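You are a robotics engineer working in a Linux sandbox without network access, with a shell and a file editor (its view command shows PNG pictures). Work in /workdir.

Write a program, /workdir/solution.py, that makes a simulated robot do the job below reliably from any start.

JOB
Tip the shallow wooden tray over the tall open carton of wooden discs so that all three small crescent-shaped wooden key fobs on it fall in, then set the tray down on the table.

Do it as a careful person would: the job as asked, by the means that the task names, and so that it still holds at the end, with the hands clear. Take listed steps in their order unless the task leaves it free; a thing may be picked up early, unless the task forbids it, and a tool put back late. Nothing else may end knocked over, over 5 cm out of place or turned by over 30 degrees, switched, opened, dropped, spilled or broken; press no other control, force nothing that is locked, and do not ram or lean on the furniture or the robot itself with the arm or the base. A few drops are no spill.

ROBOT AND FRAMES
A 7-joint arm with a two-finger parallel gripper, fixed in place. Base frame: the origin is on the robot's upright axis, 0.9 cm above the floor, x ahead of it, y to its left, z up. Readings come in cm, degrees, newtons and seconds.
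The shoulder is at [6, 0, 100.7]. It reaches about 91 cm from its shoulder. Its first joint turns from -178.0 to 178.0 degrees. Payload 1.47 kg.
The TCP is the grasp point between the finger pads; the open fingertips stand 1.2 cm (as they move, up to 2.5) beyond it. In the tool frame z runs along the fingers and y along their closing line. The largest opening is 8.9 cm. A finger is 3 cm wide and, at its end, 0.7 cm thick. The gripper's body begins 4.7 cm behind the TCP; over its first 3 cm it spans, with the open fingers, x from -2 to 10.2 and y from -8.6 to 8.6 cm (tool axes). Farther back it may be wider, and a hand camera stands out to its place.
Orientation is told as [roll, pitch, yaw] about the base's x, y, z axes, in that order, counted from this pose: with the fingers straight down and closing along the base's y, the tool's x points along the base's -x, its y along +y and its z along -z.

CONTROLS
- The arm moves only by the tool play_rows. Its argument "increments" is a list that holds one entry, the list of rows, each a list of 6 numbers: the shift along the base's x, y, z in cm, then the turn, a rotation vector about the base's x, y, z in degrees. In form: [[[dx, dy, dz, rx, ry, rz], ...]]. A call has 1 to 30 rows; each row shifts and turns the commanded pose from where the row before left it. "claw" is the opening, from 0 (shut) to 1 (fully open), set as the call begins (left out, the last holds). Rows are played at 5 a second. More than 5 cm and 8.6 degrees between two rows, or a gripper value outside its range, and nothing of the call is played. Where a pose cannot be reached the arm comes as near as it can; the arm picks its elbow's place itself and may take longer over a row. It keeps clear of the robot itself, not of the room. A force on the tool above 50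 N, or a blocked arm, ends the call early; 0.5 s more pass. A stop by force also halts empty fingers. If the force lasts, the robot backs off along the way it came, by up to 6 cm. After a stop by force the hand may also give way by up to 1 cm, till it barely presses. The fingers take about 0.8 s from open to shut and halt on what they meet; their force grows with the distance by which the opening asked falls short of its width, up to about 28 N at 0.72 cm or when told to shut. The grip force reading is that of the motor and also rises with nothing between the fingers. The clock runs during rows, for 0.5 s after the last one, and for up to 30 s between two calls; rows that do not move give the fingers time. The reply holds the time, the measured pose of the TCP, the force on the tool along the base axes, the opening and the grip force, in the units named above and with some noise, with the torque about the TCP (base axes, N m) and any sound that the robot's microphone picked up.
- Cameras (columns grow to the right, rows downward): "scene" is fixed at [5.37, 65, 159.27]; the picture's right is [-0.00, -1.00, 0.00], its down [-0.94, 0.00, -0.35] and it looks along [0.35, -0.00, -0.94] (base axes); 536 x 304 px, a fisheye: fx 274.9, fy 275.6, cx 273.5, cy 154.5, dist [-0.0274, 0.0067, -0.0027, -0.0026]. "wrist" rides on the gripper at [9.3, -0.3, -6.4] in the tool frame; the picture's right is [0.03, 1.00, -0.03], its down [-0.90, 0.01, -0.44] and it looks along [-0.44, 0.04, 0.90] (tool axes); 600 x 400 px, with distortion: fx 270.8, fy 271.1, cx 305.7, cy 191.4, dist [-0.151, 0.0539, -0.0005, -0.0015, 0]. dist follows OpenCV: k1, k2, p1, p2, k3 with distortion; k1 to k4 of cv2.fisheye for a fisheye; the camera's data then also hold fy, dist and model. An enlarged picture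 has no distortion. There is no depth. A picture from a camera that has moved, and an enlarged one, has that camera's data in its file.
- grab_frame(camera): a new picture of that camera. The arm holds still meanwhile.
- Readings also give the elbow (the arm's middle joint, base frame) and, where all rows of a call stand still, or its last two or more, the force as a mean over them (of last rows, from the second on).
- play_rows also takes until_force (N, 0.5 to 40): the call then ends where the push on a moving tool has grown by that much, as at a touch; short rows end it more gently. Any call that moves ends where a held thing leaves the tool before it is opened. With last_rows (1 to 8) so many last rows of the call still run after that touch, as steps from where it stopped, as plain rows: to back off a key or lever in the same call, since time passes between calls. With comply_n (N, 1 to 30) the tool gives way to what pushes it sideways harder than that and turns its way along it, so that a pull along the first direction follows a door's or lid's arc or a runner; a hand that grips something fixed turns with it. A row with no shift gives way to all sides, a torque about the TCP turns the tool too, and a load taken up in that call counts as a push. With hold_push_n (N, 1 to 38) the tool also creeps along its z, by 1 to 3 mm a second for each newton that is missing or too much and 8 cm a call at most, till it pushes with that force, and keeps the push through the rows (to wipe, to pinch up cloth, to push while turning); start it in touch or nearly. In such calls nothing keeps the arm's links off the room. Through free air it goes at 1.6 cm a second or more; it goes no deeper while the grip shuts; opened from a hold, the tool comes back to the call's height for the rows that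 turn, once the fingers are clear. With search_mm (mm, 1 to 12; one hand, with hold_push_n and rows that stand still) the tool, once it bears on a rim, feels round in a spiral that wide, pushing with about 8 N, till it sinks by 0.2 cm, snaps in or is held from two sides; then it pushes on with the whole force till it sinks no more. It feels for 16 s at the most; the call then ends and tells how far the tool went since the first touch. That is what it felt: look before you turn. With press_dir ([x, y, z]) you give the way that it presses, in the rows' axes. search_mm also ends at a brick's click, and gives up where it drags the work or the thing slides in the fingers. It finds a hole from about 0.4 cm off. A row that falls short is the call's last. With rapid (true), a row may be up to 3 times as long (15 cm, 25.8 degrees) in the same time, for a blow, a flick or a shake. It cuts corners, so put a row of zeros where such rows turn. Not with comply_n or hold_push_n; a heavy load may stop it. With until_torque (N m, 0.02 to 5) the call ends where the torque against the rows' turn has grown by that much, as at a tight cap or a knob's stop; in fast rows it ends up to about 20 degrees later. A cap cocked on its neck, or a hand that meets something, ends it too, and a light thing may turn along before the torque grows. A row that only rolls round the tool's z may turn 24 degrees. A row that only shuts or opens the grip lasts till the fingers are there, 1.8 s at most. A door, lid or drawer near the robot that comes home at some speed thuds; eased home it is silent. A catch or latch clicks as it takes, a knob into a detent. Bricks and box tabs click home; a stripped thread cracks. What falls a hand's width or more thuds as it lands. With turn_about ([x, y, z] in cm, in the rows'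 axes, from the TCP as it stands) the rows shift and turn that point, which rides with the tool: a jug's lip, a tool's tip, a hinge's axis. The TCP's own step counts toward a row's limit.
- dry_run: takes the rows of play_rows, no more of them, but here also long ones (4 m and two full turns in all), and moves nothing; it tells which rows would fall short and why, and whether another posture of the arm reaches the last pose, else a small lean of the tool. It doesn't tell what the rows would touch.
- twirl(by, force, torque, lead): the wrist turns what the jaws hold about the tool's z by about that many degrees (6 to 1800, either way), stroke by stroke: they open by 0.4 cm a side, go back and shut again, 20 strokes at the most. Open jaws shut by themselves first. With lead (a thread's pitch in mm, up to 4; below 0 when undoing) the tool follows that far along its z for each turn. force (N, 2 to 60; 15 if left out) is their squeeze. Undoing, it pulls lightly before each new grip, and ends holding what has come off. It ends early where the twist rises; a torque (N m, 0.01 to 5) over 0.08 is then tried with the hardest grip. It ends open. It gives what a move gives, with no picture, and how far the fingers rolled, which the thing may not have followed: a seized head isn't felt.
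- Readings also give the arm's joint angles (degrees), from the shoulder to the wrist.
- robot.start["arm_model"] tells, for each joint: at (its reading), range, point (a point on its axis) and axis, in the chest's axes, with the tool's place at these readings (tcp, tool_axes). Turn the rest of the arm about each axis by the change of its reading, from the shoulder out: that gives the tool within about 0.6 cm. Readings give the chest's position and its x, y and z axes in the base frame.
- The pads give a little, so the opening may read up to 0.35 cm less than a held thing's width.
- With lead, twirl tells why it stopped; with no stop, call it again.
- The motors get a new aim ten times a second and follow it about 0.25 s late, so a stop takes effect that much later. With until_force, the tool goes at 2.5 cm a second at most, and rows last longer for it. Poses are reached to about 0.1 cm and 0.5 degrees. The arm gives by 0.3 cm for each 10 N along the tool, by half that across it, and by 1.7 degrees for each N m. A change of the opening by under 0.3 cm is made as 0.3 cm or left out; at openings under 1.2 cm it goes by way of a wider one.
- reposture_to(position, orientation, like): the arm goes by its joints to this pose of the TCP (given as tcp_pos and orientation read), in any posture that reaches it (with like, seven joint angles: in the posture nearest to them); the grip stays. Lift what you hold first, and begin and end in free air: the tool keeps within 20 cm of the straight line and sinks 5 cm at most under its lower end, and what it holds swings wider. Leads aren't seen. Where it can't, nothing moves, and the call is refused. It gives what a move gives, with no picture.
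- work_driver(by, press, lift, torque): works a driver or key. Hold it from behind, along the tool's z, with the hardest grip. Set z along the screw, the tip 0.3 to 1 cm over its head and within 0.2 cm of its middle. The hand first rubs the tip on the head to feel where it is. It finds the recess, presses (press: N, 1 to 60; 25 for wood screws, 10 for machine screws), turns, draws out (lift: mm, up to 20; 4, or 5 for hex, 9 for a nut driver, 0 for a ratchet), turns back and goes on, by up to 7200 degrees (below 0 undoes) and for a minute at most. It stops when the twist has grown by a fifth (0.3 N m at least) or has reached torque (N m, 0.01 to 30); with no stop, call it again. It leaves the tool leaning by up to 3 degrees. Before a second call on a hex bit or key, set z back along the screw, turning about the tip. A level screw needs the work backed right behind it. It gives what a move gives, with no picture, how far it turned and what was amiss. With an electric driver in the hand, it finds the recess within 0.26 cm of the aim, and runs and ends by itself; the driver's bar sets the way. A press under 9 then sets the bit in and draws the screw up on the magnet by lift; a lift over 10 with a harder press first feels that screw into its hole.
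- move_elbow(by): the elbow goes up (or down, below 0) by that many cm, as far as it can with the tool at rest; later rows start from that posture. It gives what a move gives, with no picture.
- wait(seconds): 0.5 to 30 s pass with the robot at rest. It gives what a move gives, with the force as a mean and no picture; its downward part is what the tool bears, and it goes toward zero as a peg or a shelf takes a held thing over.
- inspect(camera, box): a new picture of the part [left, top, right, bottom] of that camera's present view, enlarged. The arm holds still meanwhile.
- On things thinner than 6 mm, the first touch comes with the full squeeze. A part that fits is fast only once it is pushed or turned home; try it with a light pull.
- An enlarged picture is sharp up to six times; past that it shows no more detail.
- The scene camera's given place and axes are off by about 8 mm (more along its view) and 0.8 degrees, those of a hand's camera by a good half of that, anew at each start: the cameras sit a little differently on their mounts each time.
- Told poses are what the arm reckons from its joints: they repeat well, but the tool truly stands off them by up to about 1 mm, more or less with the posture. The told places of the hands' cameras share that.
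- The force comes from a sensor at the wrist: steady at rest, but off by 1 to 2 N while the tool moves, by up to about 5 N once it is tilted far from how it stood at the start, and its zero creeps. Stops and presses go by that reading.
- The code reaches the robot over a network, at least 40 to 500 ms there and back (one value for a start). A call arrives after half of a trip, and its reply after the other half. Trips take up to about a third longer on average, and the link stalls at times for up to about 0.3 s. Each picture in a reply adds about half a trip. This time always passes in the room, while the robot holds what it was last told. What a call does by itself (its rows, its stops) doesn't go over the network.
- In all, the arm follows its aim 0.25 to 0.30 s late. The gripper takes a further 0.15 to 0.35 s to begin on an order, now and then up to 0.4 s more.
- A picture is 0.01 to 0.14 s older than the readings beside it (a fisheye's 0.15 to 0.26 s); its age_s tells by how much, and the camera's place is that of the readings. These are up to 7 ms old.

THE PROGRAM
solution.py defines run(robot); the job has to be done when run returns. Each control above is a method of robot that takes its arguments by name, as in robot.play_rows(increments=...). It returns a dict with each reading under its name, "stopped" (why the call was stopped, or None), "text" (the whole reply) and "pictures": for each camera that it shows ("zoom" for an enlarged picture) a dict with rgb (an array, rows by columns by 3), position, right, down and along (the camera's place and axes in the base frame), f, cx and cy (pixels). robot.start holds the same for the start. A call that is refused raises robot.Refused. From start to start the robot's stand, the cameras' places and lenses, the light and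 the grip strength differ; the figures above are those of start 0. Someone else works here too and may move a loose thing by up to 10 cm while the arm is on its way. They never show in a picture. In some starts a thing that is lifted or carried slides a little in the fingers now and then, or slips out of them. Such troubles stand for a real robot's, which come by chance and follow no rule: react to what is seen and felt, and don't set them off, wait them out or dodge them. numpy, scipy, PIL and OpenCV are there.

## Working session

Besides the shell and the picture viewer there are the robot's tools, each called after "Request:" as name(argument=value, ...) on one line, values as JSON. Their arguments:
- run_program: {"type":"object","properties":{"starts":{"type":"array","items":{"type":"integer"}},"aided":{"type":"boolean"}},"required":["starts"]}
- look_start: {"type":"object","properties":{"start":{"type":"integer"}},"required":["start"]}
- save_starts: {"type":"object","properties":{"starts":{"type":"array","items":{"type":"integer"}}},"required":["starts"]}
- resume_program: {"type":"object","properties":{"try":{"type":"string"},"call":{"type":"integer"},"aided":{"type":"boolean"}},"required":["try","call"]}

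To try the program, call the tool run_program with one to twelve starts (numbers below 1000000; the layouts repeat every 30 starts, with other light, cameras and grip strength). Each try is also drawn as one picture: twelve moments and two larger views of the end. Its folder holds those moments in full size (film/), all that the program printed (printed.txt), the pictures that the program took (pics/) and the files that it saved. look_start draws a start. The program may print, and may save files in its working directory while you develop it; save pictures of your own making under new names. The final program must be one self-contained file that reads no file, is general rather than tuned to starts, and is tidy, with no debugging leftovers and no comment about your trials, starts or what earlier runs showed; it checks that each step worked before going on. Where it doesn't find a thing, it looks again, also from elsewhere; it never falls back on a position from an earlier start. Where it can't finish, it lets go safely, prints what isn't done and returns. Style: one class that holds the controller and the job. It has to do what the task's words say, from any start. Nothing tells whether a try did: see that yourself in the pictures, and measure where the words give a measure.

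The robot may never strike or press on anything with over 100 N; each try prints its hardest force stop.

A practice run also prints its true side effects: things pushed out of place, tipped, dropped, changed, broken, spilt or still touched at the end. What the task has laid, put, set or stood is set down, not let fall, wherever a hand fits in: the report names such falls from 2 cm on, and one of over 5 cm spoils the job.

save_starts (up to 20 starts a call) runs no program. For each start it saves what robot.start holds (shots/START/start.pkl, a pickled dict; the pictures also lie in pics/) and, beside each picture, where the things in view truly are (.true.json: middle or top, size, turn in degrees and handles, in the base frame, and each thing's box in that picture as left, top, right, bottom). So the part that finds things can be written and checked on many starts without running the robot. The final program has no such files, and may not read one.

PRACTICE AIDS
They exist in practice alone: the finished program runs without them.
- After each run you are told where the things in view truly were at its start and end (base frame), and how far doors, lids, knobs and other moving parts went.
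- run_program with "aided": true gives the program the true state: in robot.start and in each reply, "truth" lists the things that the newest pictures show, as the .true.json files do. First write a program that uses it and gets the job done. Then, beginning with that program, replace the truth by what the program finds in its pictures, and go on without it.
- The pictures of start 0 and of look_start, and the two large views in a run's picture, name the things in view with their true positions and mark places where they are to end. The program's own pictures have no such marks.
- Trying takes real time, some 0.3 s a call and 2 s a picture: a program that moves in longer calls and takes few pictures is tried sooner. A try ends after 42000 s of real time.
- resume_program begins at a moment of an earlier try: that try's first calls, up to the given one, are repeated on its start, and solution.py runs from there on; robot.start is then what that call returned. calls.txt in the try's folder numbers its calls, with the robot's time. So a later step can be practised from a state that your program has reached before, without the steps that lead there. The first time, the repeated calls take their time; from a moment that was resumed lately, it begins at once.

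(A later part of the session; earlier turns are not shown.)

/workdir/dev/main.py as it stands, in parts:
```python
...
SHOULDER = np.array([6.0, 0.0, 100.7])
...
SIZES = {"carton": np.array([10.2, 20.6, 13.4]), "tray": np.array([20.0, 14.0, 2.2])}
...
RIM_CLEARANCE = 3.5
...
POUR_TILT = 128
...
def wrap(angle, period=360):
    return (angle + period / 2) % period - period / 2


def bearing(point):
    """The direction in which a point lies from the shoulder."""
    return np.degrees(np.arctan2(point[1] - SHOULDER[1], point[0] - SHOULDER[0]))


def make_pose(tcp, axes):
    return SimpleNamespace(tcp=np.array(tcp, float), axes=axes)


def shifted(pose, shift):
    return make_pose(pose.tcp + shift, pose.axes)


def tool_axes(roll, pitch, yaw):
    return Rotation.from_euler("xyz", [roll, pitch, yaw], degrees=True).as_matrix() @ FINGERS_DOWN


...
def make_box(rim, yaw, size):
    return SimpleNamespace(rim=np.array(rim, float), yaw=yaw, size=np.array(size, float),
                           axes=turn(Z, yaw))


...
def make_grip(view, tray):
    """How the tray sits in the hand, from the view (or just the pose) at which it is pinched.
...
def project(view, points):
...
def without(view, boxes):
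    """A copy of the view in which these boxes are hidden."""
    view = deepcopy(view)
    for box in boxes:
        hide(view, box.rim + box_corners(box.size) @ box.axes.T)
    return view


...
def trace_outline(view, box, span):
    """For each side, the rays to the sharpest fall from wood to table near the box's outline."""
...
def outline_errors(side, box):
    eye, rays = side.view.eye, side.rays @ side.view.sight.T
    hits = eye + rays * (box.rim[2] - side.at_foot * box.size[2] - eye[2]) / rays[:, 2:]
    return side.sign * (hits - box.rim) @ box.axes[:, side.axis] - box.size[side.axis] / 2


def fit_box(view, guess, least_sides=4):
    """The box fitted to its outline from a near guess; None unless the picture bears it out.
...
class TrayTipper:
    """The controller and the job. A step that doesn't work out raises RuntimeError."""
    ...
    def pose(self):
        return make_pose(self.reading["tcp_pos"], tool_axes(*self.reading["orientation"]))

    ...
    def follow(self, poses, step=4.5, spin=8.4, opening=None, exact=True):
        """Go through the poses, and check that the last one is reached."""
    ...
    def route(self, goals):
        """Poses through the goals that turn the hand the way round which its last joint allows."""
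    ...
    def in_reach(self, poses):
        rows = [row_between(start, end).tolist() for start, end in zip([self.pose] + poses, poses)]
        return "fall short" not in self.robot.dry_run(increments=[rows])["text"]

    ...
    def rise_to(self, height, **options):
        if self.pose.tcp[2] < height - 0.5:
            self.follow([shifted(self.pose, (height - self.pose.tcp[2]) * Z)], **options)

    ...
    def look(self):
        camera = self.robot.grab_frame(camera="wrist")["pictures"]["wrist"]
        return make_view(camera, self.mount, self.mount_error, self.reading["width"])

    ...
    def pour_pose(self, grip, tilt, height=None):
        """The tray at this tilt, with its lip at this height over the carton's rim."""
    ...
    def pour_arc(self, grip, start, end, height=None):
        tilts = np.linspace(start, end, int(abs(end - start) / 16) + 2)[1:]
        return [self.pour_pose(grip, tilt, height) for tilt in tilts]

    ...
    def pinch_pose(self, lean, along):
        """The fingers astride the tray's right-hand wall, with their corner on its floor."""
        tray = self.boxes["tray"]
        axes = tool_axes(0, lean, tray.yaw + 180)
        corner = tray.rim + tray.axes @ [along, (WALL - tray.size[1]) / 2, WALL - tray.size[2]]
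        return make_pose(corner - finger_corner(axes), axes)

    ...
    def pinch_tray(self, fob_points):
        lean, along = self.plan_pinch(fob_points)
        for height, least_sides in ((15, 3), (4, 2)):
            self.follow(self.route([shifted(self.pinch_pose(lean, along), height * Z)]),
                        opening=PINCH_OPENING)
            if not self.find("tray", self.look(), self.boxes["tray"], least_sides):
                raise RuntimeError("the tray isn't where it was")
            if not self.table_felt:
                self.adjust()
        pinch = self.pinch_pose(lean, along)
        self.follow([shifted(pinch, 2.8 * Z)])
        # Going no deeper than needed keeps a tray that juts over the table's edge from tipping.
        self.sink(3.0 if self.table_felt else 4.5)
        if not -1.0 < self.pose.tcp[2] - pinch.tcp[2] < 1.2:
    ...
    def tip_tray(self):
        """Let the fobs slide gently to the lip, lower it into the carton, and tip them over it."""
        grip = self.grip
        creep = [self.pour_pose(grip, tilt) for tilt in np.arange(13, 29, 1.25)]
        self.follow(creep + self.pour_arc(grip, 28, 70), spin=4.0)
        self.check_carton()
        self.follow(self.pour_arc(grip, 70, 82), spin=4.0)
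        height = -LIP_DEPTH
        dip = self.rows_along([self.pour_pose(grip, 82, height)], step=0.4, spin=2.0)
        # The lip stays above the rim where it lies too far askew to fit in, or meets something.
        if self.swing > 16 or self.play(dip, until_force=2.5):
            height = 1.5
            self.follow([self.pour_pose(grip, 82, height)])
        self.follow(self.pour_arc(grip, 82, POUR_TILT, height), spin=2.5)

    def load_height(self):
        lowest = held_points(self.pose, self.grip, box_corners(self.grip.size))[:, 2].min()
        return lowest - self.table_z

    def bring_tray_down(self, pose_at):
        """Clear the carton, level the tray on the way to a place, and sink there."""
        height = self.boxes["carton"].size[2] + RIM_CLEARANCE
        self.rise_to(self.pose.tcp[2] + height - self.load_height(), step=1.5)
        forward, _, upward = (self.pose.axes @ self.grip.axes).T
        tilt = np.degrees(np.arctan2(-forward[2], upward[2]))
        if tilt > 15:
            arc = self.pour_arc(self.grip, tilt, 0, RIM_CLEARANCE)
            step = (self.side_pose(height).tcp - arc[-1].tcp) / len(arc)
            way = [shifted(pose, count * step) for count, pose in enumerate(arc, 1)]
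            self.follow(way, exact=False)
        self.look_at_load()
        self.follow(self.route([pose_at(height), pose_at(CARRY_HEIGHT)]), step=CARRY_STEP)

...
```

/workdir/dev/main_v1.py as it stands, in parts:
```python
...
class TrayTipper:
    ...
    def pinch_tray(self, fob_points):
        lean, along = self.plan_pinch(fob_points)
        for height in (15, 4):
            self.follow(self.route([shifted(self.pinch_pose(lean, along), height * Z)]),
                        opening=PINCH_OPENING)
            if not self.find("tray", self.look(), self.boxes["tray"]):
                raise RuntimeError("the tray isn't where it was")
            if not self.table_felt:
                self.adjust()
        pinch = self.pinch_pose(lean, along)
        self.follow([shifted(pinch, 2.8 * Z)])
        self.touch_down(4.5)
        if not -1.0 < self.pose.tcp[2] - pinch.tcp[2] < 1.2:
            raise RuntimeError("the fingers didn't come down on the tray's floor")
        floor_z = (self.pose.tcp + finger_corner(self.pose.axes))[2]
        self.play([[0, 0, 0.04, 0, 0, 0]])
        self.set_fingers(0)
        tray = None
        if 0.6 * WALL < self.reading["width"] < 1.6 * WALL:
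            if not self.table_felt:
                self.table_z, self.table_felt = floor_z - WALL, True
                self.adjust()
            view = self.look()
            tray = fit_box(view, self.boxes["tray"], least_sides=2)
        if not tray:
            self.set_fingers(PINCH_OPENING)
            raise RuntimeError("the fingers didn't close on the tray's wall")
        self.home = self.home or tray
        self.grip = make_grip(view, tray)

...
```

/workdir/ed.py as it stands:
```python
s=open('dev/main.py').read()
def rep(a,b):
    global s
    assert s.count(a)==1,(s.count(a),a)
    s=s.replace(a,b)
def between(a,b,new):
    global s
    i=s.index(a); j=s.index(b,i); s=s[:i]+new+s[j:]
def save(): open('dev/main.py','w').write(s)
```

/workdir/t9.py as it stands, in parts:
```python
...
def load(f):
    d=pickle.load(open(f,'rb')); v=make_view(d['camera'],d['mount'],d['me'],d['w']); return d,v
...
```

```bash
cd /workdir && grep -E "find|TROUBLE|plan|fobs" runs/036_start109/log.txt | cut -c1-140; ls runs/036_start109 | head -80
```

```text
  7.2 find 2 carton NO
  7.2 find 2 carton NO
  7.2 find 2 tray [-0.21  0.79  0.72 -0.66]
  7.2 find 2 tray NO
 14.4 find 4 carton [-0.26  0.6   1.03 -1.34]
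 14.4 find 4 carton NO
 14.4 find 4 tray [-0.04  1.09  0.36 -0.89]
 14.4 find 4 tray [ 0.05  0.87  0.72 -0.55]
 18.0 find 5 tray [-0.14  0.64  0.41 -0.65]
 21.8 find 6 carton [ 0.2   0.61  0.67 -0.76]
 21.8 fobs 3 3159
 21.8 plan (45, 0) 0
 26.9 find 7 tray [ 0.54  0.14  0.52 -0.63]
 29.4 find 8 tray [-0.08  0.17  0.5   0.13]
 51.2 TROUBLE the tray has slid in the fingers
 73.3 find 14 tray [ 0.03  0.06 -0.08 -0.14]
 77.1 find 15 carton [ 0.08  0.08 -0.04 -0.23]
 77.1 fobs 3 3186
 77.1 plan (45, 0) 0
 82.1 find 16 tray NO
 82.1 TROUBLE the tray isn't where it was
 88.5 find 17 tray [ 0.03  0.05 -0.06 -0.13]
 94.1 find 18 carton [ 0.06  0.08 -0.03 -0.22]
 94.1 fobs 3 3177
 94.1 plan (45, 0) 0
 99.3 find 19 tray NO
 99.3 TROUBLE the tray isn't where it was
105.8 find 20 tray [ 0.01  0.08 -0.07 -0.12]
109.5 find 21 carton [ 0.06  0.09 -0.04 -0.24]
109.5 fobs 3 3192
109.5 plan (45, 0) 0
114.6 find 22 tray NO
114.6 TROUBLE the tray isn't where it was
121.1 find 23 tray [ 0.03  0.06 -0.06 -0.15]
126.7 find 24 carton [ 0.07  0.09 -0.04 -0.26]
126.7 fobs 3 3156
126.7 plan (45, 0) 0
131.8 find 25 tray NO
131.8 TROUBLE the tray isn't where it was
138.2 find 26 tray [ 0.03  0.05 -0.05 -0.14]
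142.1 find 27 carton [ 0.07  0.07 -0.03 -0.19]
142.1 fobs 3 3184
142.1 plan (45, 0) 0
147.1 find 28 tray NO
147.1 TROUBLE the tray isn't where it was
153.5 find 29 tray [ 0.03  0.06 -0.06 -0.15]
159.3 find 30 carton [ 0.06  0.09 -0.04 -0.26]
159.3 fobs 3 3164
159.3 plan (45, 0) 0
164.4 find 31 tray [ 0.11  0.07 -0.1  -0.21]
166.7 find 32 tray [ 0.09  0.06 -0.1  -0.17]
184.6 TROUBLE the tray has slid in the fingers
202.3 find 36 tray [ 0.03  0.08 -0.06 -0.31]
206.0 find 37 carton [ 0.09  0.11 -0.03 -0.22]
206.0 fobs 3 3194
206.0 plan (45, 0) 0
211.1 find 38 tray [ 0.13  0.11 -0.11 -0.47]
213.4 find 39 tray [ 0.18  0.09 -0.11 -0.5 ]
285.1 find 47 tray [-0.    0.04 -0.05  0.58]
288.9 find 48 carton [ 0.08  0.08 -0.04 -0.28]
288.9 fobs 0 0
291.4 find 49 carton [ 0.07  0.09 -0.08 -0.23]
01_v.pkl
02_v.pkl
03_v.pkl
04_v.pkl
05_v.pkl
06_v.pkl
07_v.pkl
08_v.pkl
09_v.pkl
10_trk.pkl
10_v.pkl
11_trk.pkl
11_v.pkl
12_trk.pkl
12_v.pkl
13_trk.pkl
13_v.pkl
14_v.pkl
15_v.pkl
16_v.pkl
17_v.pkl
18_v.pkl
19_v.pkl
20_v.pkl
21_v.pkl
22_v.pkl
23_v.pkl
24_v.pkl
25_v.pkl
26_v.pkl
27_v.pkl
28_v.pkl
29_v.pkl
30_v.pkl
31_v.pkl
32_v.pkl
33_v.pkl
34_trk.pkl
34_v.pkl
35_trk.pkl
35_v.pkl
36_v.pkl
37_v.pkl
38_v.pkl
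39_v.pkl
40_v.pkl
41_trk.pkl
41_v.pkl
42_trk.pkl
42_v.pkl
43_trk.pkl
43_v.pkl
44_trk.pkl
44_v.pkl
45_trk.pkl
45_v.pkl
46_trk.pkl
46_v.pkl
47_v.pkl
48_v.pkl
49_v.pkl
calls.txt
film
film.png
log.txt
pics
printed.txt
solution.py
```

```bash
cd /workdir && cat t9.py pv.py && cat > t20.py <<'E'
from t9 import *
import sys
ims=[]
for f in sys.argv[1:]:
    d,v=load(f)
    tray=d['boxes']['tray']; v=without(v,[d['boxes']['carton']])
    im=np.array(v.camera['rgb']).copy(); im=(im*(0.6+0.4*v.free[...,None])).astype(np.uint8)
    im=cv2.resize(im,None,fx=2,fy=2)
    for span in (1.6,0.6):
        sides=trace_outline(v,tray,span)
        print(f,span,[(int(s.seen),len(s.rays),int(np.sum(np.abs(outline_errors(s,tray))<0.45)),bool(s.at_foot)) for s in sides])
    for s in sides:
        p=project(v,v.eye+s.rays@v.sight.T)
        for q in p: cv2.circle(im,(int(2*q[0]),int(2*q[1])),2,(255,0,0),-1)
    print(fit_box(v,tray,3))
    ims.append(im)
cv2.imwrite('m.png',np.vstack(ims)[...,::-1])
E
python3 t20.py runs/036_start109/16_v.pkl runs/036_start109/07_v.pkl
```

```text
import sys,glob,pickle,numpy as np,cv2
sys.path.insert(0,'dev')
from main import *
np.set_printoptions(precision=2,suppress=True,linewidth=200)
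def load(f):
    d=pickle.load(open(f,'rb')); v=make_view(d['camera'],d['mount'],d['me'],d['w']); return d,v
if __name__=='__main__':
    d,v=load('runs/018_start21/20_v.pkl'); v=without(v,d['boxes'].values())
    px=project(v, level_grid([*v.eye[:2], d['table_z'] + FOB_SIZE[2]], 0, 30, 30, 0.15))
    a=sample(v.rgb,px)[...,::-1]; t=(sample(wood_map(v),px)>0.9)*255.+(sample(v.free,px)<0.99)*100
    d2,v2=load('runs/018_start21/15_v.pkl')
    cv2.imwrite('m.png',np.hstack([a[:400],np.dstack([t]*3)[:400],v2.rgb[...,::-1]]))
    for s in range(40):
        st=pickle.load(open(f'shots/{s}/start.pkl','rb')); j=TrayTipper(SimpleNamespace(start=st)); c=st['pictures']['wrist']
        print(s,-j.mount.axes.T@j.mount.tcp,round(np.degrees(np.arctan2(-j.mount.axes[2,0],j.mount.axes[2,2]))),round(c['f']),round(c['cy']),end=' | ' if s%3<2 else '\n')
import sys,cv2,numpy as np,pickle
sys.path.insert(0,'dev')
import main as M
out,cols,w=sys.argv[1],int(sys.argv[2]),int(sys.argv[3])
ims=[]
for f in sys.argv[4:]:
    d=pickle.load(open(f,'rb'))
    im=np.ascontiguousarray(d['camera']['rgb'][:,:,::-1])
    im=cv2.resize(im,(w,w*2//3),interpolation=cv2.INTER_AREA).copy(); cv2.putText(im,f[5:-4],(3,w*2//3-6),0,0.45,(0,255,255),1); ims.append(im)
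while len(ims)%cols: ims.append(ims[0]*0)
cv2.imwrite(out,np.vstack([np.hstack(ims[i:i+cols]) for i in range(0,len(ims),cols)]))
runs/036_start109/16_v.pkl 1.6 [(30, 30, 30, False), (10, 10, 10, False), (0, 0, 0, False), (5, 5, 5, True)]
runs/036_start109/16_v.pkl 0.6 [(30, 30, 30, False), (11, 11, 11, False), (0, 0, 0, False), (5, 5, 5, True)]
None
runs/036_start109/07_v.pkl 1.6 [(30, 30, 0, False), (11, 11, 11, False), (0, 0, 0, False), (5, 5, 5, True)]
runs/036_start109/07_v.pkl 0.6 [(30, 10, 0, False), (13, 13, 13, False), (0, 0, 0, False), (30, 30, 30, True)]
namespace(rim=array([20.84, 48.84, 80.92]), yaw=np.float64(-43.62741366441665), size=array([20. , 14. ,  2.2]), axes=array([[ 0.72,  0.69,  0.  ],
       [-0.69,  0.72,  0.  ],
       [ 0.  ,  0.  ,  1.  ]]))
```

View /workdir/m.png

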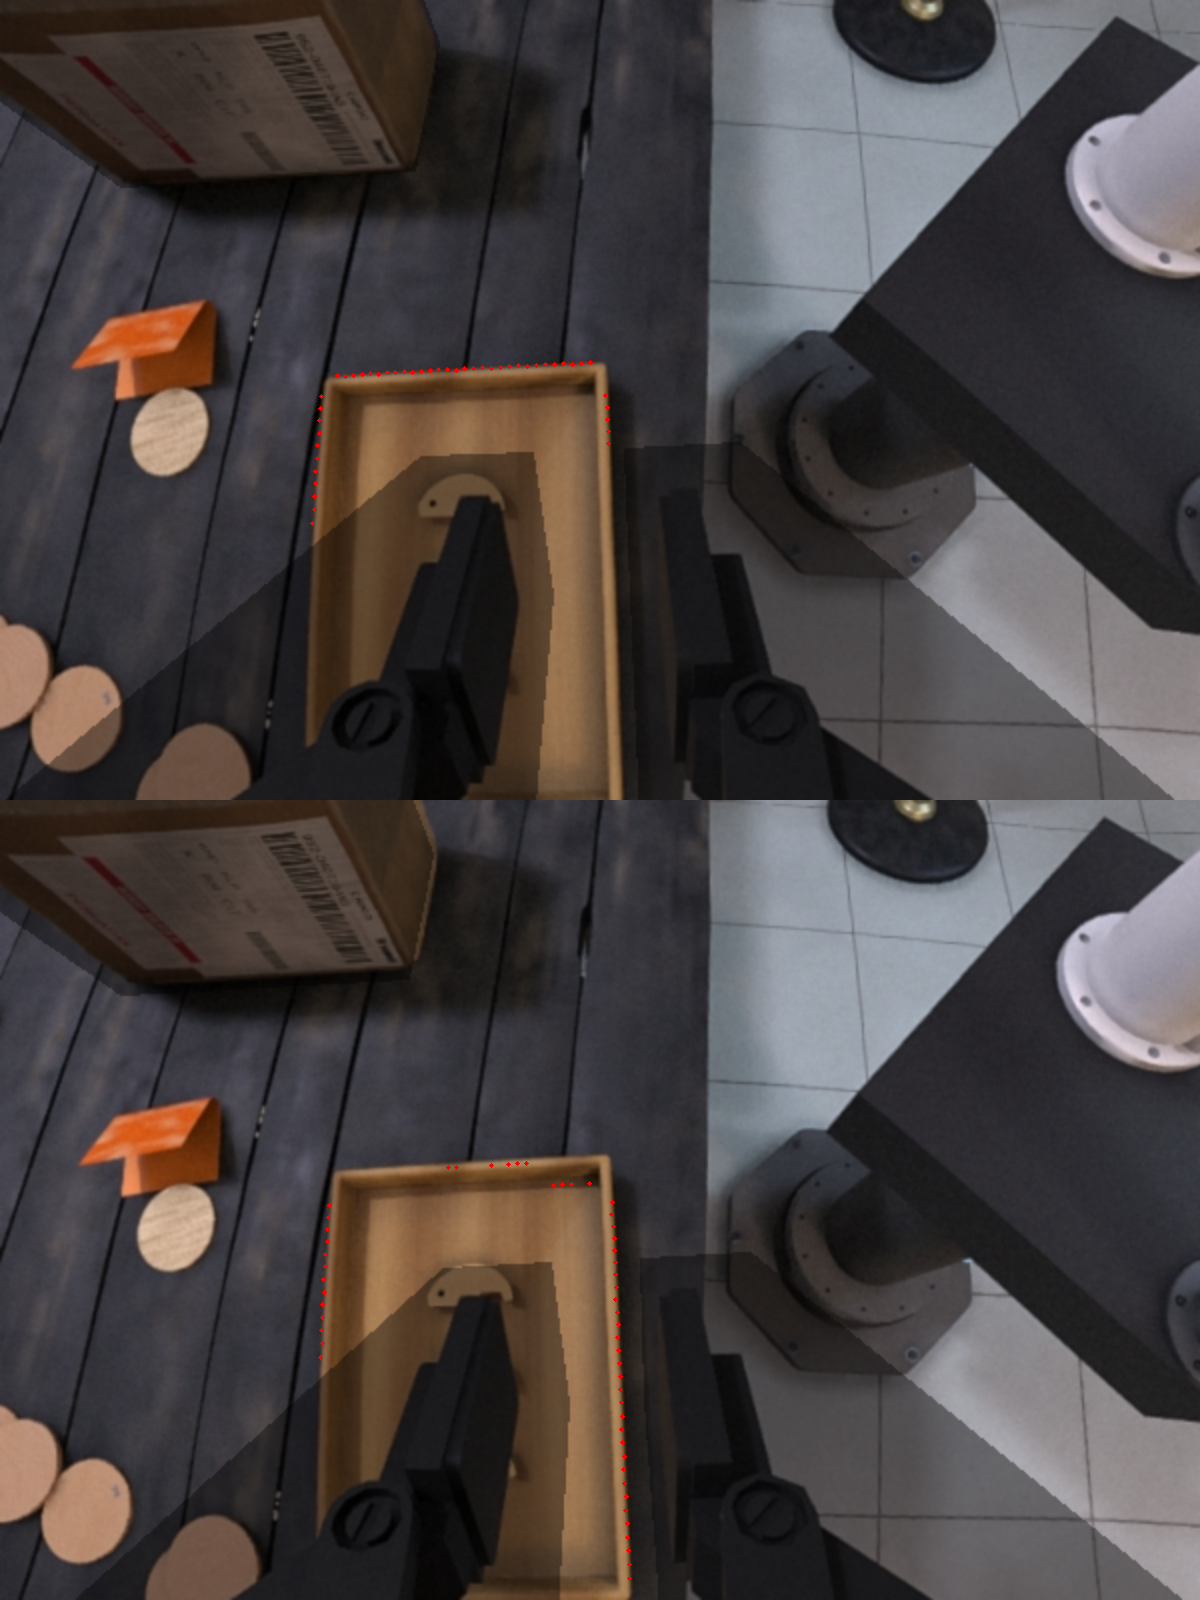

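```bash
cd /workdir && cat > t21.py <<'E'
from t9 import *
import re,collections
for L in sorted(glob.glob('runs/03[0-9]_*/log.txt')):
    lines=open(L).read().split('\n'); out=[]
    for i,l in enumerate(lines):
        if ' plan ' in l:
            k=0
            for m in lines[i+1:]:
                if 'TROUBLE' in m: break
                g=re.search(r'find (\d+) tray (.*)',m)
                if g:
                    f=L.replace('log.txt','%02d_v.pkl'%int(g[1]))
                    d,v=load(f); v=without(v,[d['boxes']['carton']])
                    b=fit_box(v,d['boxes']['tray'],2)
                    if b:
                        S=trace_outline(v,b,0.6)
                        sup=[np.sum(np.abs(outline_errors(s,b))<0.45)/s.seen for s in S if s.seen>=6]
                        out.append('/'.join(str(int(s.seen)) for s in S)+':%.1f'%np.sum(1-np.array(sup))+('!' if 'NO' in m else ''))
                    else: out.append('FAIL'+g[1]+('!' if 'NO' in m else ''))
                    k+=1
                    if k==2: break
    print(L[5:-8],*out)
E
python3 t21.py | cut -c1-150
```

```text
031_start27 30/15/0/28:0.0 30/24/0/22:0.0
031_start6 30/16/0/28:0.0 30/8/0/20:0.0
031_start60 30/14/0/30:0.0 30/22/0/9:0.0
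031_start61 30/15/0/30:0.0 30/15/0/17:0.0
031_start62 30/15/0/30:0.0 30/24/0/17:0.0
031_start63 30/15/0/28:0.0 30/24/0/15:0.0 30/18/0/28:0.0 30/23/0/13:0.0
031_start64 30/19/5/30:0.0 30/22/0/10:0.0
031_start65 30/14/0/26:0.0 30/21/0/9:0.0 30/13/0/26:0.0 30/21/0/14:0.0 30/13/0/26:0.0 FAIL21! 30/14/0/26:0.0 30/21/0/19:0.0 30/13/0/26:0.0 30/21/0/9:0
031_start66 30/15/0/28:0.0 30/23/0/18:0.0
031_start67 30/15/4/30:0.0 30/22/0/13:0.0 30/16/5/30:0.0 30/23/0/20:0.1
032_start68 30/14/0/29:0.0 30/5/0/22:0.0
032_start69 30/16/0/27:0.0 30/21/0/11:0.0 30/16/0/27:0.0 30/22/0/9:0.0
032_start70 30/16/0/30:0.0 30/22/0/17:0.0
032_start71 30/16/0/29:0.0 30/10/0/9:0.0
032_start72 30/17/0/29:0.0 30/22/0/19:0.0
032_start73 30/15/0/30:0.0 30/1/0/8:0.0
032_start74 30/14/0/9:0.0 30/18/0/18:0.0
032_start75 30/17/0/23:0.0 30/4/0/10:0.0
032_start76 30/14/0/29:0.0 30/24/0/11:0.0
032_start77 30/16/0/30:0.0 30/23/0/21:0.0
032_start78 30/13/4/30:0.0 30/22/0/22:0.0
032_start79 30/17/0/30:0.0 30/22/0/23:0.0
033_start80 30/15/0/30:0.0 30/17/0/18:0.0
033_start81 30/12/0/5:0.0 30/21/0/13:0.0
033_start82 30/16/0/30:0.0 30/23/0/21:0.0
033_start83 30/15/0/25:0.0 30/7/0/10:0.0
033_start84 30/11/8/5:0.0 30/23/0/26:0.0
033_start85 30/16/0/30:0.0 30/17/0/19:0.0
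033_start86 30/19/0/24:0.0 30/19/0/18:0.0 30/19/0/24:0.0 30/19/0/18:0.2
033_start87 30/14/0/30:0.0 30/23/0/10:0.0
033_start88 30/19/0/6:0.0 30/21/0/17:0.0
033_start89 30/16/0/29:0.0 30/24/0/20:0.0
033_start90 30/14/0/30:0.0 30/21/0/9:0.0
033_start91 30/17/0/30:0.0 30/22/0/20:0.0
034_start80 30/15/0/30:0.0 30/16/0/15:0.0 30/18/4/30:0.1 30/23/0/17:0.2 30/18/4/30:0.0 30/23/0/19:0.0 30/18/3/30:0.2 30/24/0/16:0.3 18/17/0/30:0.0 17/
034_start83 30/15/0/25:0.0 30/8/0/9:0.0 30/19/0/29:0.3 30/4/0/10:0.0 30/15/0/25:0.3 30/7/0/11:0.3 30/18/0/29:0.0 30/2/0/10:0.0 30/15/0/25:0.0 30/7/0/1
035_start100 30/13/3/8:0.0 30/7/0/8:0.0
035_start101 30/15/0/24:0.0 30/21/0/11:0.0 30/14/0/28:0.0 30/21/0/17:0.0 30/14/0/28:0.0 30/21/0/15:0.0 30/14/0/28:0.0 30/22/0/17:0.0
035_start102 30/16/0/6:0.0! 30/16/0/13:0.0 30/24/0/23:0.0
035_start103
035_start92 30/16/5/30:0.0 30/24/0/19:0.0
035_start93 30/18/3/30:0.0 30/22/0/20:0.0
035_start94 30/19/0/21:0.0 30/20/0/21:0.0
035_start95 30/14/0/10:0.0 30/21/0/9:0.0
035_start96 30/16/0/28:0.0 30/23/0/16:0.0
035_start97 30/14/0/26:0.0 30/22/0/21:0.0
035_start98 30/16/0/29:0.0 30/22/0/10:0.0
035_start99 30/17/0/30:0.0 30/22/0/9:0.0
036_start103 30/15/0/30:0.0 30/22/0/20:0.0
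036_start104 30/14/0/24:0.0 30/5/0/9:0.0
036_start105 30/15/0/27:0.0 30/23/0/15:0.0
036_start106 30/16/0/30:0.0 30/6/0/9:0.0
036_start107 30/17/0/30:0.0 30/19/0/8:0.0
036_start108 30/15/0/26:0.0 30/22/0/23:0.0
036_start109 30/14/0/30:0.0 30/19/0/8:0.0 30/11/0/5:0.0! 30/11/0/5:0.0! 30/11/0/5:0.0! 30/11/0/5:0.0! 30/11/0/5:0.0! 30/11/0/8:0.0 30/19/0/8:0.0 30/11
036_start110 30/17/0/29:0.0 30/24/0/13:0.0
036_start111 30/15/0/30:0.0 30/20/0/8:0.0
036_start112 30/14/0/27:0.0 30/20/0/11:0.0
036_start113 30/17/0/12:0.0 30/22/0/15:0.0 30/17/0/24:0.0 FAIL17! 30/17/0/24:0.0 28/21/0/12:0.0
036_start114 30/15/0/30:0.0 30/22/0/21:0.0
```

```bash
cd /workdir && grep -nE "TROUBLE|plan|dry" runs/036_start113/log.txt | cut -c1-200; awk '$1+0>=50 && $1+0<=150' runs/036_start113/log.txt | grep -vE "adjust|cartonchk" | cut -c1-260
```

```text
13: 13.6 plan (45, 0) 0
44: 62.9 TROUBLE the arm fell short of a pose
64: 93.8 dry would fall short: row 15 (row 15: the arm is stretched; short by 1.7 cm and 9.0 degrees; no clear posture reaches the last pose fr
65: 93.8 plan (45, 0) 8
70:101.3 TROUBLE the tray isn't where it was
80:114.7 dry would fall short: row 15 (row 15: the arm is stretched; short by 1.4 cm and 7.0 degrees; no clear posture reaches the last pose fr
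81:114.7 plan (45, 0) 8
 50.6 track [ 0.2 -1.1  0.8 -0.5] true shift [ 0.39 -0.07 -1.14] err [-0.18  0.06 -0.03] tilt 68
 50.6 refit 0.23
 50.6   mv 5 [55.91, 36.88, 104.55] [-2.2, -36.6, 133.0] 0.53 26.8 J [10, 40, 24, 57, 21, 92, 77]   [58.9, 43.7, 103.1]
 53.7   mv 12 [55.83, 36.84, 99.84] [-2.7, -36.0, 133.8] 0.53 27.2 J [9, 38, 23, 66, 21, 85, 73]   [58.8, 43.7, 98.4]
 57.0   mv 22 [60.09, 32.36, 96.68] [-7.1, -75.6, 138.6] 0.53 26.9 J [-1, 79, 52, 27, 22, 109, 76]  ['out of reach, approached as far as the arm can: row 19 (row 19: the arm is stretched; short by 0.6 cm and 2.0 degrees)'] [62.8, 39.4, 97.4]
 61.7   mv 4 [60.12, 32.12, 96.26] [-9.0, -77.8, 140.3] 0.53 26.7 J [1, 83, 52, 20, 22, 112, 77]  ['out of reach, approached as far as the arm can: row 2 (row 2: the arm is stretched; short by 0.5 cm and 2.0 degrees)'] [62.9, 39.1, 97.1]
 62.9 TROUBLE the arm fell short of a pose
 62.9   mv 6 [59.83, 32.04, 101.05] [-9.0, -77.9, 140.4] 0.53 26.7 J [0, 79, 56, 22, 22, 112, 81]  ['out of reach, approached as far as the arm can: row 5 (row 5: the arm is stretched; short by 1.3 cm and 0.0 degrees)'] [62.7, 39.1, 102.0]
 64.7   mv 2 [59.85, 32.13, 102.32] [-8.4, -77.7, 139.4] 0.53 26.5 J [1, 79, 59, 20, 19, 113, 84]   [62.7, 39.1, 103.2]
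 66.5   mv 18 [36.44, 44.63, 98.98] [0.0, 46.2, 131.5] 0.53 27.0 J [46, 36, 40, 78, -55, 108, 134]   [42.2, 48.3, 95.5]
 70.9 track [ 0.5 -1.  -0.3 -1.2] true shift [ 0.3  -0.06 -1.29] err [0.21 0.06 0.1 ] tilt 5
 70.9   mv 7 [36.2, 44.73, 84.99] [0.2, 44.3, 131.9] 0.53 26.6 J [44, 44, 38, 87, -58, 95, 145]   [41.9, 48.5, 81.4]
 74.3   mv 5 [27.15, 46.28, 85.01] [0.1, 44.5, 117.1] 0.53 26.7 J [53, 50, 38, 76, -47, 106, 160]   [33.6, 48.5, 81.5]
 76.1 track [ 0.4 -1.  -0.6 -1.5] true shift [ 0.33 -0.07 -1.26] err [0.11 0.06 0.08] tilt 3
 76.1   mv 2 [27.17, 46.15, 83.54] [-0.4, 44.3, 116.7] 0.53 27.0 J [53, 50, 38, 78, -48, 104, 161]   [33.6, 48.4, 80.0]
 78.4   mv 16 [27.21, 46.15, 81.7] [-0.6, 44.3, 116.6] 0.53 26.3 J [52, 52, 39, 78, -49, 103, 162] stopped in row 10: the force on the tool changed by as much as was ask  [33.7, 48.5, 78.4]
 81.2   mv 3 [27.21, 46.15, 81.7] [-0.6, 44.3, 116.6] 3.0 0.1 J [52, 52, 39, 78, -49, 103, 162]   [33.7, 48.5, 78.4]
 83.0   mv 5 [27.15, 46.18, 96.85] [-0.6, 44.2, 116.7] 3.0 0.1 J [54, 43, 41, 69, -46, 118, 153]   [33.7, 48.5, 78.4]
 84.9   mv 16 [31.84, 43.56, 98.56] [0.0, 26.6, -119.8] 8.88 0.0 J [37, -10, 22, 134, 8, 29, -7]   [33.7, 48.5, 78.4]
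 89.2 elbow [5.98, 0.4, 130.49] [56.9, -9.6, 2.3, 134.4, 1.5, 28.6, -2.1] None clock: 90.6 | tcp_pos: [31.88, 43.56, 98.6] | orientation: [0.1, 26.6, -119.8] | ft_force: [0.4, 0.2, 0.6] | moment: [-0.05, 0.07, 0.02] | width: 8.88 | grasp_for
 90.6 find 14 tray [-0.1   0.    0.    0.08]
 90.6   mv 8 [56.59, 36.86, 109.87] [-0.3, 26.3, -143.7] 8.88 0.0 J [43, 9, -8, 94, 2, 51, -2]   [33.7, 48.5, 78.4]
 93.8 find 15 carton [-0.    0.09  0.03 -0.07]
 93.8 fobs 0 0
 93.8 dry would fall short: row 15 (row 15: the arm is stretched; short by 1.7 cm and 9.0 degrees; no clear posture reaches the last pose fr
 93.8 plan (45, 0) 8
 93.8   mv 16 [27.07, 46.04, 95.66] [0.5, 45.5, 117.7] 3.0 0.1 J [79, 37, 0, 71, -28, 108, 142]   [33.7, 48.5, 78.4]
 99.2 find 16 tray [-0.08  0.03 -0.07 -0.07]
 99.2   mv 4 [27.38, 46.05, 84.5] [-0.1, 45.0, 116.7] 3.0 0.0 J [78, 43, 0, 79, -26, 95, 148]   [37.7, 43.1, 78.4]
101.3 find 17 tray NO
101.3 TROUBLE the tray isn't where it was
101.3   mv 4 [27.32, 46.1, 96.9] [-0.2, 44.8, 116.7] 3.0 0.0 J [79, 37, -1, 70, -27, 109, 141]   [37.7, 43.1, 78.4]
103.3   mv 16 [31.74, 43.87, 98.5] [-0.3, 26.5, -119.6] 8.88 0.1 J [74, -9, -15, 134, -3, 29, 1]   [37.7, 43.1, 78.4]
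107.6 find 18 tray [ 0.01  0.1   0.05 -0.14]
107.6   mv 3 [35.09, 38.77, 98.59] [0.1, 26.5, -126.2] 8.88 0.0 J [69, -14, -16, 138, -8, 29, 5]   [37.7, 43.1, 78.4]
109.9 find 19 tray [-0.04  0.1   0.   -0.17]
109.9   mv 7 [56.63, 36.87, 109.93] [0.2, 26.7, -143.2] 8.88 0.0 J [64, 10, -31, 94, 8, 50, -5]   [37.7, 43.1, 78.4]
113.0 elbow [13.8, 5.59, 128.9] [35.6, 8.7, 0.5, 94.6, -0.1, 49.9, -0.6] None clock: 114.7 | tcp_pos: [56.62, 36.88, 109.94] | orientation: [0.4, 26.8, -143.1] | ft_force: [0.2, 0.0, 0.2] | moment: [0.0, 0.04, 0.0] | width: 8.88 | grasp_for
114.7 find 20 carton [-0.02  0.06  0.07 -0.09]
114.7 fobs 0 0
114.7 dry would fall short: row 15 (row 15: the arm is stretched; short by 1.4 cm and 7.0 degrees; no clear posture reaches the last pose fr
114.7 plan (45, 0) 8
114.7   mv 16 [31.22, 40.78, 95.72] [-0.4, 45.0, 116.5] 2.97 0.1 J [65, 28, 11, 86, -33, 102, 143]   [37.7, 43.1, 78.4]
120.0 find 21 tray [-0.01  0.13  0.   -0.32]
120.0   mv 4 [31.37, 40.78, 84.51] [0.1, 44.8, 116.7] 2.97 0.1 J [65, 36, 10, 92, -34, 90, 150]   [37.7, 43.1, 78.4]
122.1 find 22 tray [-0.    0.12  0.   -0.16]
122.1   mv 2 [31.35, 40.77, 83.47] [-0.2, 45.2, 117.0] 2.97 0.0 J [65, 37, 10, 93, -34, 89, 150]   [37.7, 43.1, 78.4]
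123.8   mv 12 [31.34, 40.83, 80.67] [-0.2, 45.2, 117.0] 2.97 0.1 J [65, 40, 10, 93, -35, 86, 152] stopped in row 12: the force on the tool changed by as much as was ask  [37.7, 43.1, 78.4]
127.3   mv 1 [31.34, 40.83, 80.67] [-0.2, 45.2, 117.0] 2.97 0.0 J [65, 40, 10, 93, -35, 86, 152]   [37.7, 43.1, 78.4]
128.3   mv 3 [31.34, 40.84, 80.69] [-0.2, 45.2, 116.9] 0.49 26.4 J [65, 40, 10, 93, -35, 86, 152]   [37.8, 43.2, 78.4]
130.3   mv 5 [30.12, 40.93, 83.73] [0.0, 45.2, 117.2] 0.53 26.5 J [66, 36, 10, 93, -34, 90, 151]   [36.5, 43.3, 81.4]
132.5   mv 9 [36.39, 44.42, 83.75] [-0.1, 45.0, 131.8] 0.53 26.2 J [64, 39, 9, 90, -43, 83, 139]   [42.0, 48.3, 81.5]
136.5 track [-0.1 -0.1 -1.2  0. ] true shift [ 0.06 -0.09  0.09] err [-0.14  0.09 -0.17] tilt 0
136.5   mv 7 [36.46, 44.39, 97.84] [-0.1, 45.0, 131.8] 0.53 26.4 J [66, 29, 9, 82, -41, 96, 128]   [42.0, 48.3, 95.6]
139.9 track [-0.  -0.1 -1.1  0.1] true shift [ 0.06 -0.03  0.09] err [-0.08  0.03 -0.19] tilt 0
139.9   mv 5 [47.33, 43.11, 97.86] [-0.8, 44.0, 139.6] 0.53 26.6 J [57, 30, 6, 83, -46, 83, 116]   [52.3, 47.9, 95.6]
142.9 track [-0.1 -0.1 -1.3  0. ] true shift [ 0.04 -0.02  0.  ] err [-0.09  0.02 -0.1 ] tilt 1
142.9 refit 0.05
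142.9   mv 29 [53.07, 38.54, 104.29] [-8.9, -26.0, 135.7] 0.49 26.3 J [19, 24, 13, 78, 22, 77, 73]   [57.0, 44.5, 103.6]
```

```bash
cd /workdir && cp dev/main.py dev/main_v8.py && cat > e1.py <<'E'
from ed import *
import ed
rep('''        for height, least_sides in ((15, 3), (4, 2)):
''','''        for height in (15, 4):
''')
rep('''self.look(), self.boxes["tray"], least_sides):''','''self.look(), self.boxes["tray"], least_sides=2):''')
rep('''        self.follow(self.pour_arc(grip, 82, POUR_TILT, height), spin=2.5)
''','''        # Whether it got far enough shows when the tray is looked at on the table.
        self.follow(self.pour_arc(grip, 82, POUR_TILT, height), spin=2.5, exact=False)
''')
rep('''        self.rise_to(self.pose.tcp[2] + height - self.load_height(), step=1.5)
''','''        self.rise_to(self.pose.tcp[2] + height - self.load_height(), step=1.5, exact=False)
        if self.load_height() < height - RIM_CLEARANCE / 2:
            raise RuntimeError("the tray didn't rise clear of the carton")
''')
save()
E
python3 e1.py && cp dev/main.py solution.py && cat >> solution.py <<'E'

def run(robot):
    j=TrayTipper(robot); T={}
    def note(r):
        for t in r.get('truth',[]):
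            if t['name']=='wooden drying tray': T['tray']=t
            if t['name']=='open carton': T['carton']=t
    note(robot.start)
    if len(T)<2:
        j.follow(j.route([make_pose([45,0,125],tool_axes(0,20,170))]),exact=False); note(robot.grab_frame(camera='wrist'))
    for n,t in T.items():
        rim=[*t['centre'][:2],t['foot_top_z'][1]]; r=bearing(rim)-90
        j.boxes[n]=make_box(rim,r+wrap(t['yaw']-r,180),SIZES[n])
    pinch=j.pinch_pose(45,0); above=shifted(pinch,15*Z); out=[]
    j.follow(j.route([shifted(above,5*Z)]),exact=False)
    for m in (0,1,1.5,2,3):
        grip=make_grip(pinch,j.boxes['tray']); grip.slide[1]=-m
        for swing in (0,4,8,12,16,24,32):
            j.swing=swing
            poses = j.route([above, pinch, above, shifted(j.pour_pose(grip, 0), 2 * Z)])
            if j.in_reach(poses + j.pour_arc(grip, 0, POUR_TILT + 4)): break
        else: swing=None
        out.append(swing)
    print(round(np.linalg.norm((j.boxes['carton'].rim-SHOULDER)[:2]),1),out)
E
python3 - <<'E'
import json,glob,numpy as np
R=[]
for s in range(30):
    for g in glob.glob(f'shots/{s}/pics/*.true.json')+glob.glob(f'shots/{s}/*.true.json'):
        T=json.load(open(g)); T=T if isinstance(T,list) else T.get('things',T)
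        c=[t for t in T if t['name']=='open carton']
        if c:
            t=c[0]; p=np.array(t['centre'][:2])-[6,0]; b=np.degrees(np.arctan2(p[1],p[0])); y=(t['yaw']-(b-90)+90)%180-90
            a=np.radians(b-90+y); w=p+22*np.array([np.cos(a),np.sin(a)])
            R.append((round(np.linalg.norm(w),1),s,round(np.linalg.norm(p),1),round(y))); break
    else: print('no',s)
print(sorted(R,reverse=True))
E
```

```text
[(np.float64(73.9), 2, np.float64(67.8), 7), (np.float64(73.1), 23, np.float64(67.6), 5), (np.float64(72.7), 9, np.float64(67.1), 6), (np.float64(72.0), 10, np.float64(67.9), 2), (np.float64(72.0), 4, np.float64(67.4), 3), (np.float64(71.7), 0, np.float64(65.8), 6), (np.float64(71.0), 14, np.float64(65.7), 5), (np.float64(70.5), 3, np.float64(67.0), 0), (np.float64(69.9), 16, np.float64(64.5), 5), (np.float64(69.6), 22, np.float64(62.9), 8), (np.float64(69.5), 15, np.float64(65.7), 1), (np.float64(69.2), 6, np.float64(64.4), 3), (np.float64(69.1), 26, np.float64(62.8), 7), (np.float64(68.9), 29, np.float64(63.9), 4), (np.float64(68.9), 8, np.float64(64.4), 2), (np.float64(68.5), 18, np.float64(63.2), 5), (np.float64(68.1), 24, np.float64(63.2), 3), (np.float64(68.1), 12, np.float64(63.9), 2), (np.float64(68.0), 5, np.float64(64.3), 0), (np.float64(67.8), 1, np.float64(61.7), 6), (np.float64(67.4), 17, np.float64(60.9), 7), (np.float64(67.2), 28, np.float64(61.1), 6), (np.float64(66.4), 11, np.float64(61.9), 2), (np.float64(66.0), 25, np.float64(59.0), 9), (np.float64(65.6), 7, np.float64(60.9), 2), (np.float64(65.5), 20, np.float64(60.7), 3), (np.float64(65.0), 13, np.float64(59.7), 4), (np.float64(64.6), 19, np.float64(59.8), 2), (np.float64(63.8), 27, np.float64(59.9), 0), (np.float64(63.8), 21, np.float64(59.6), 1)]
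```

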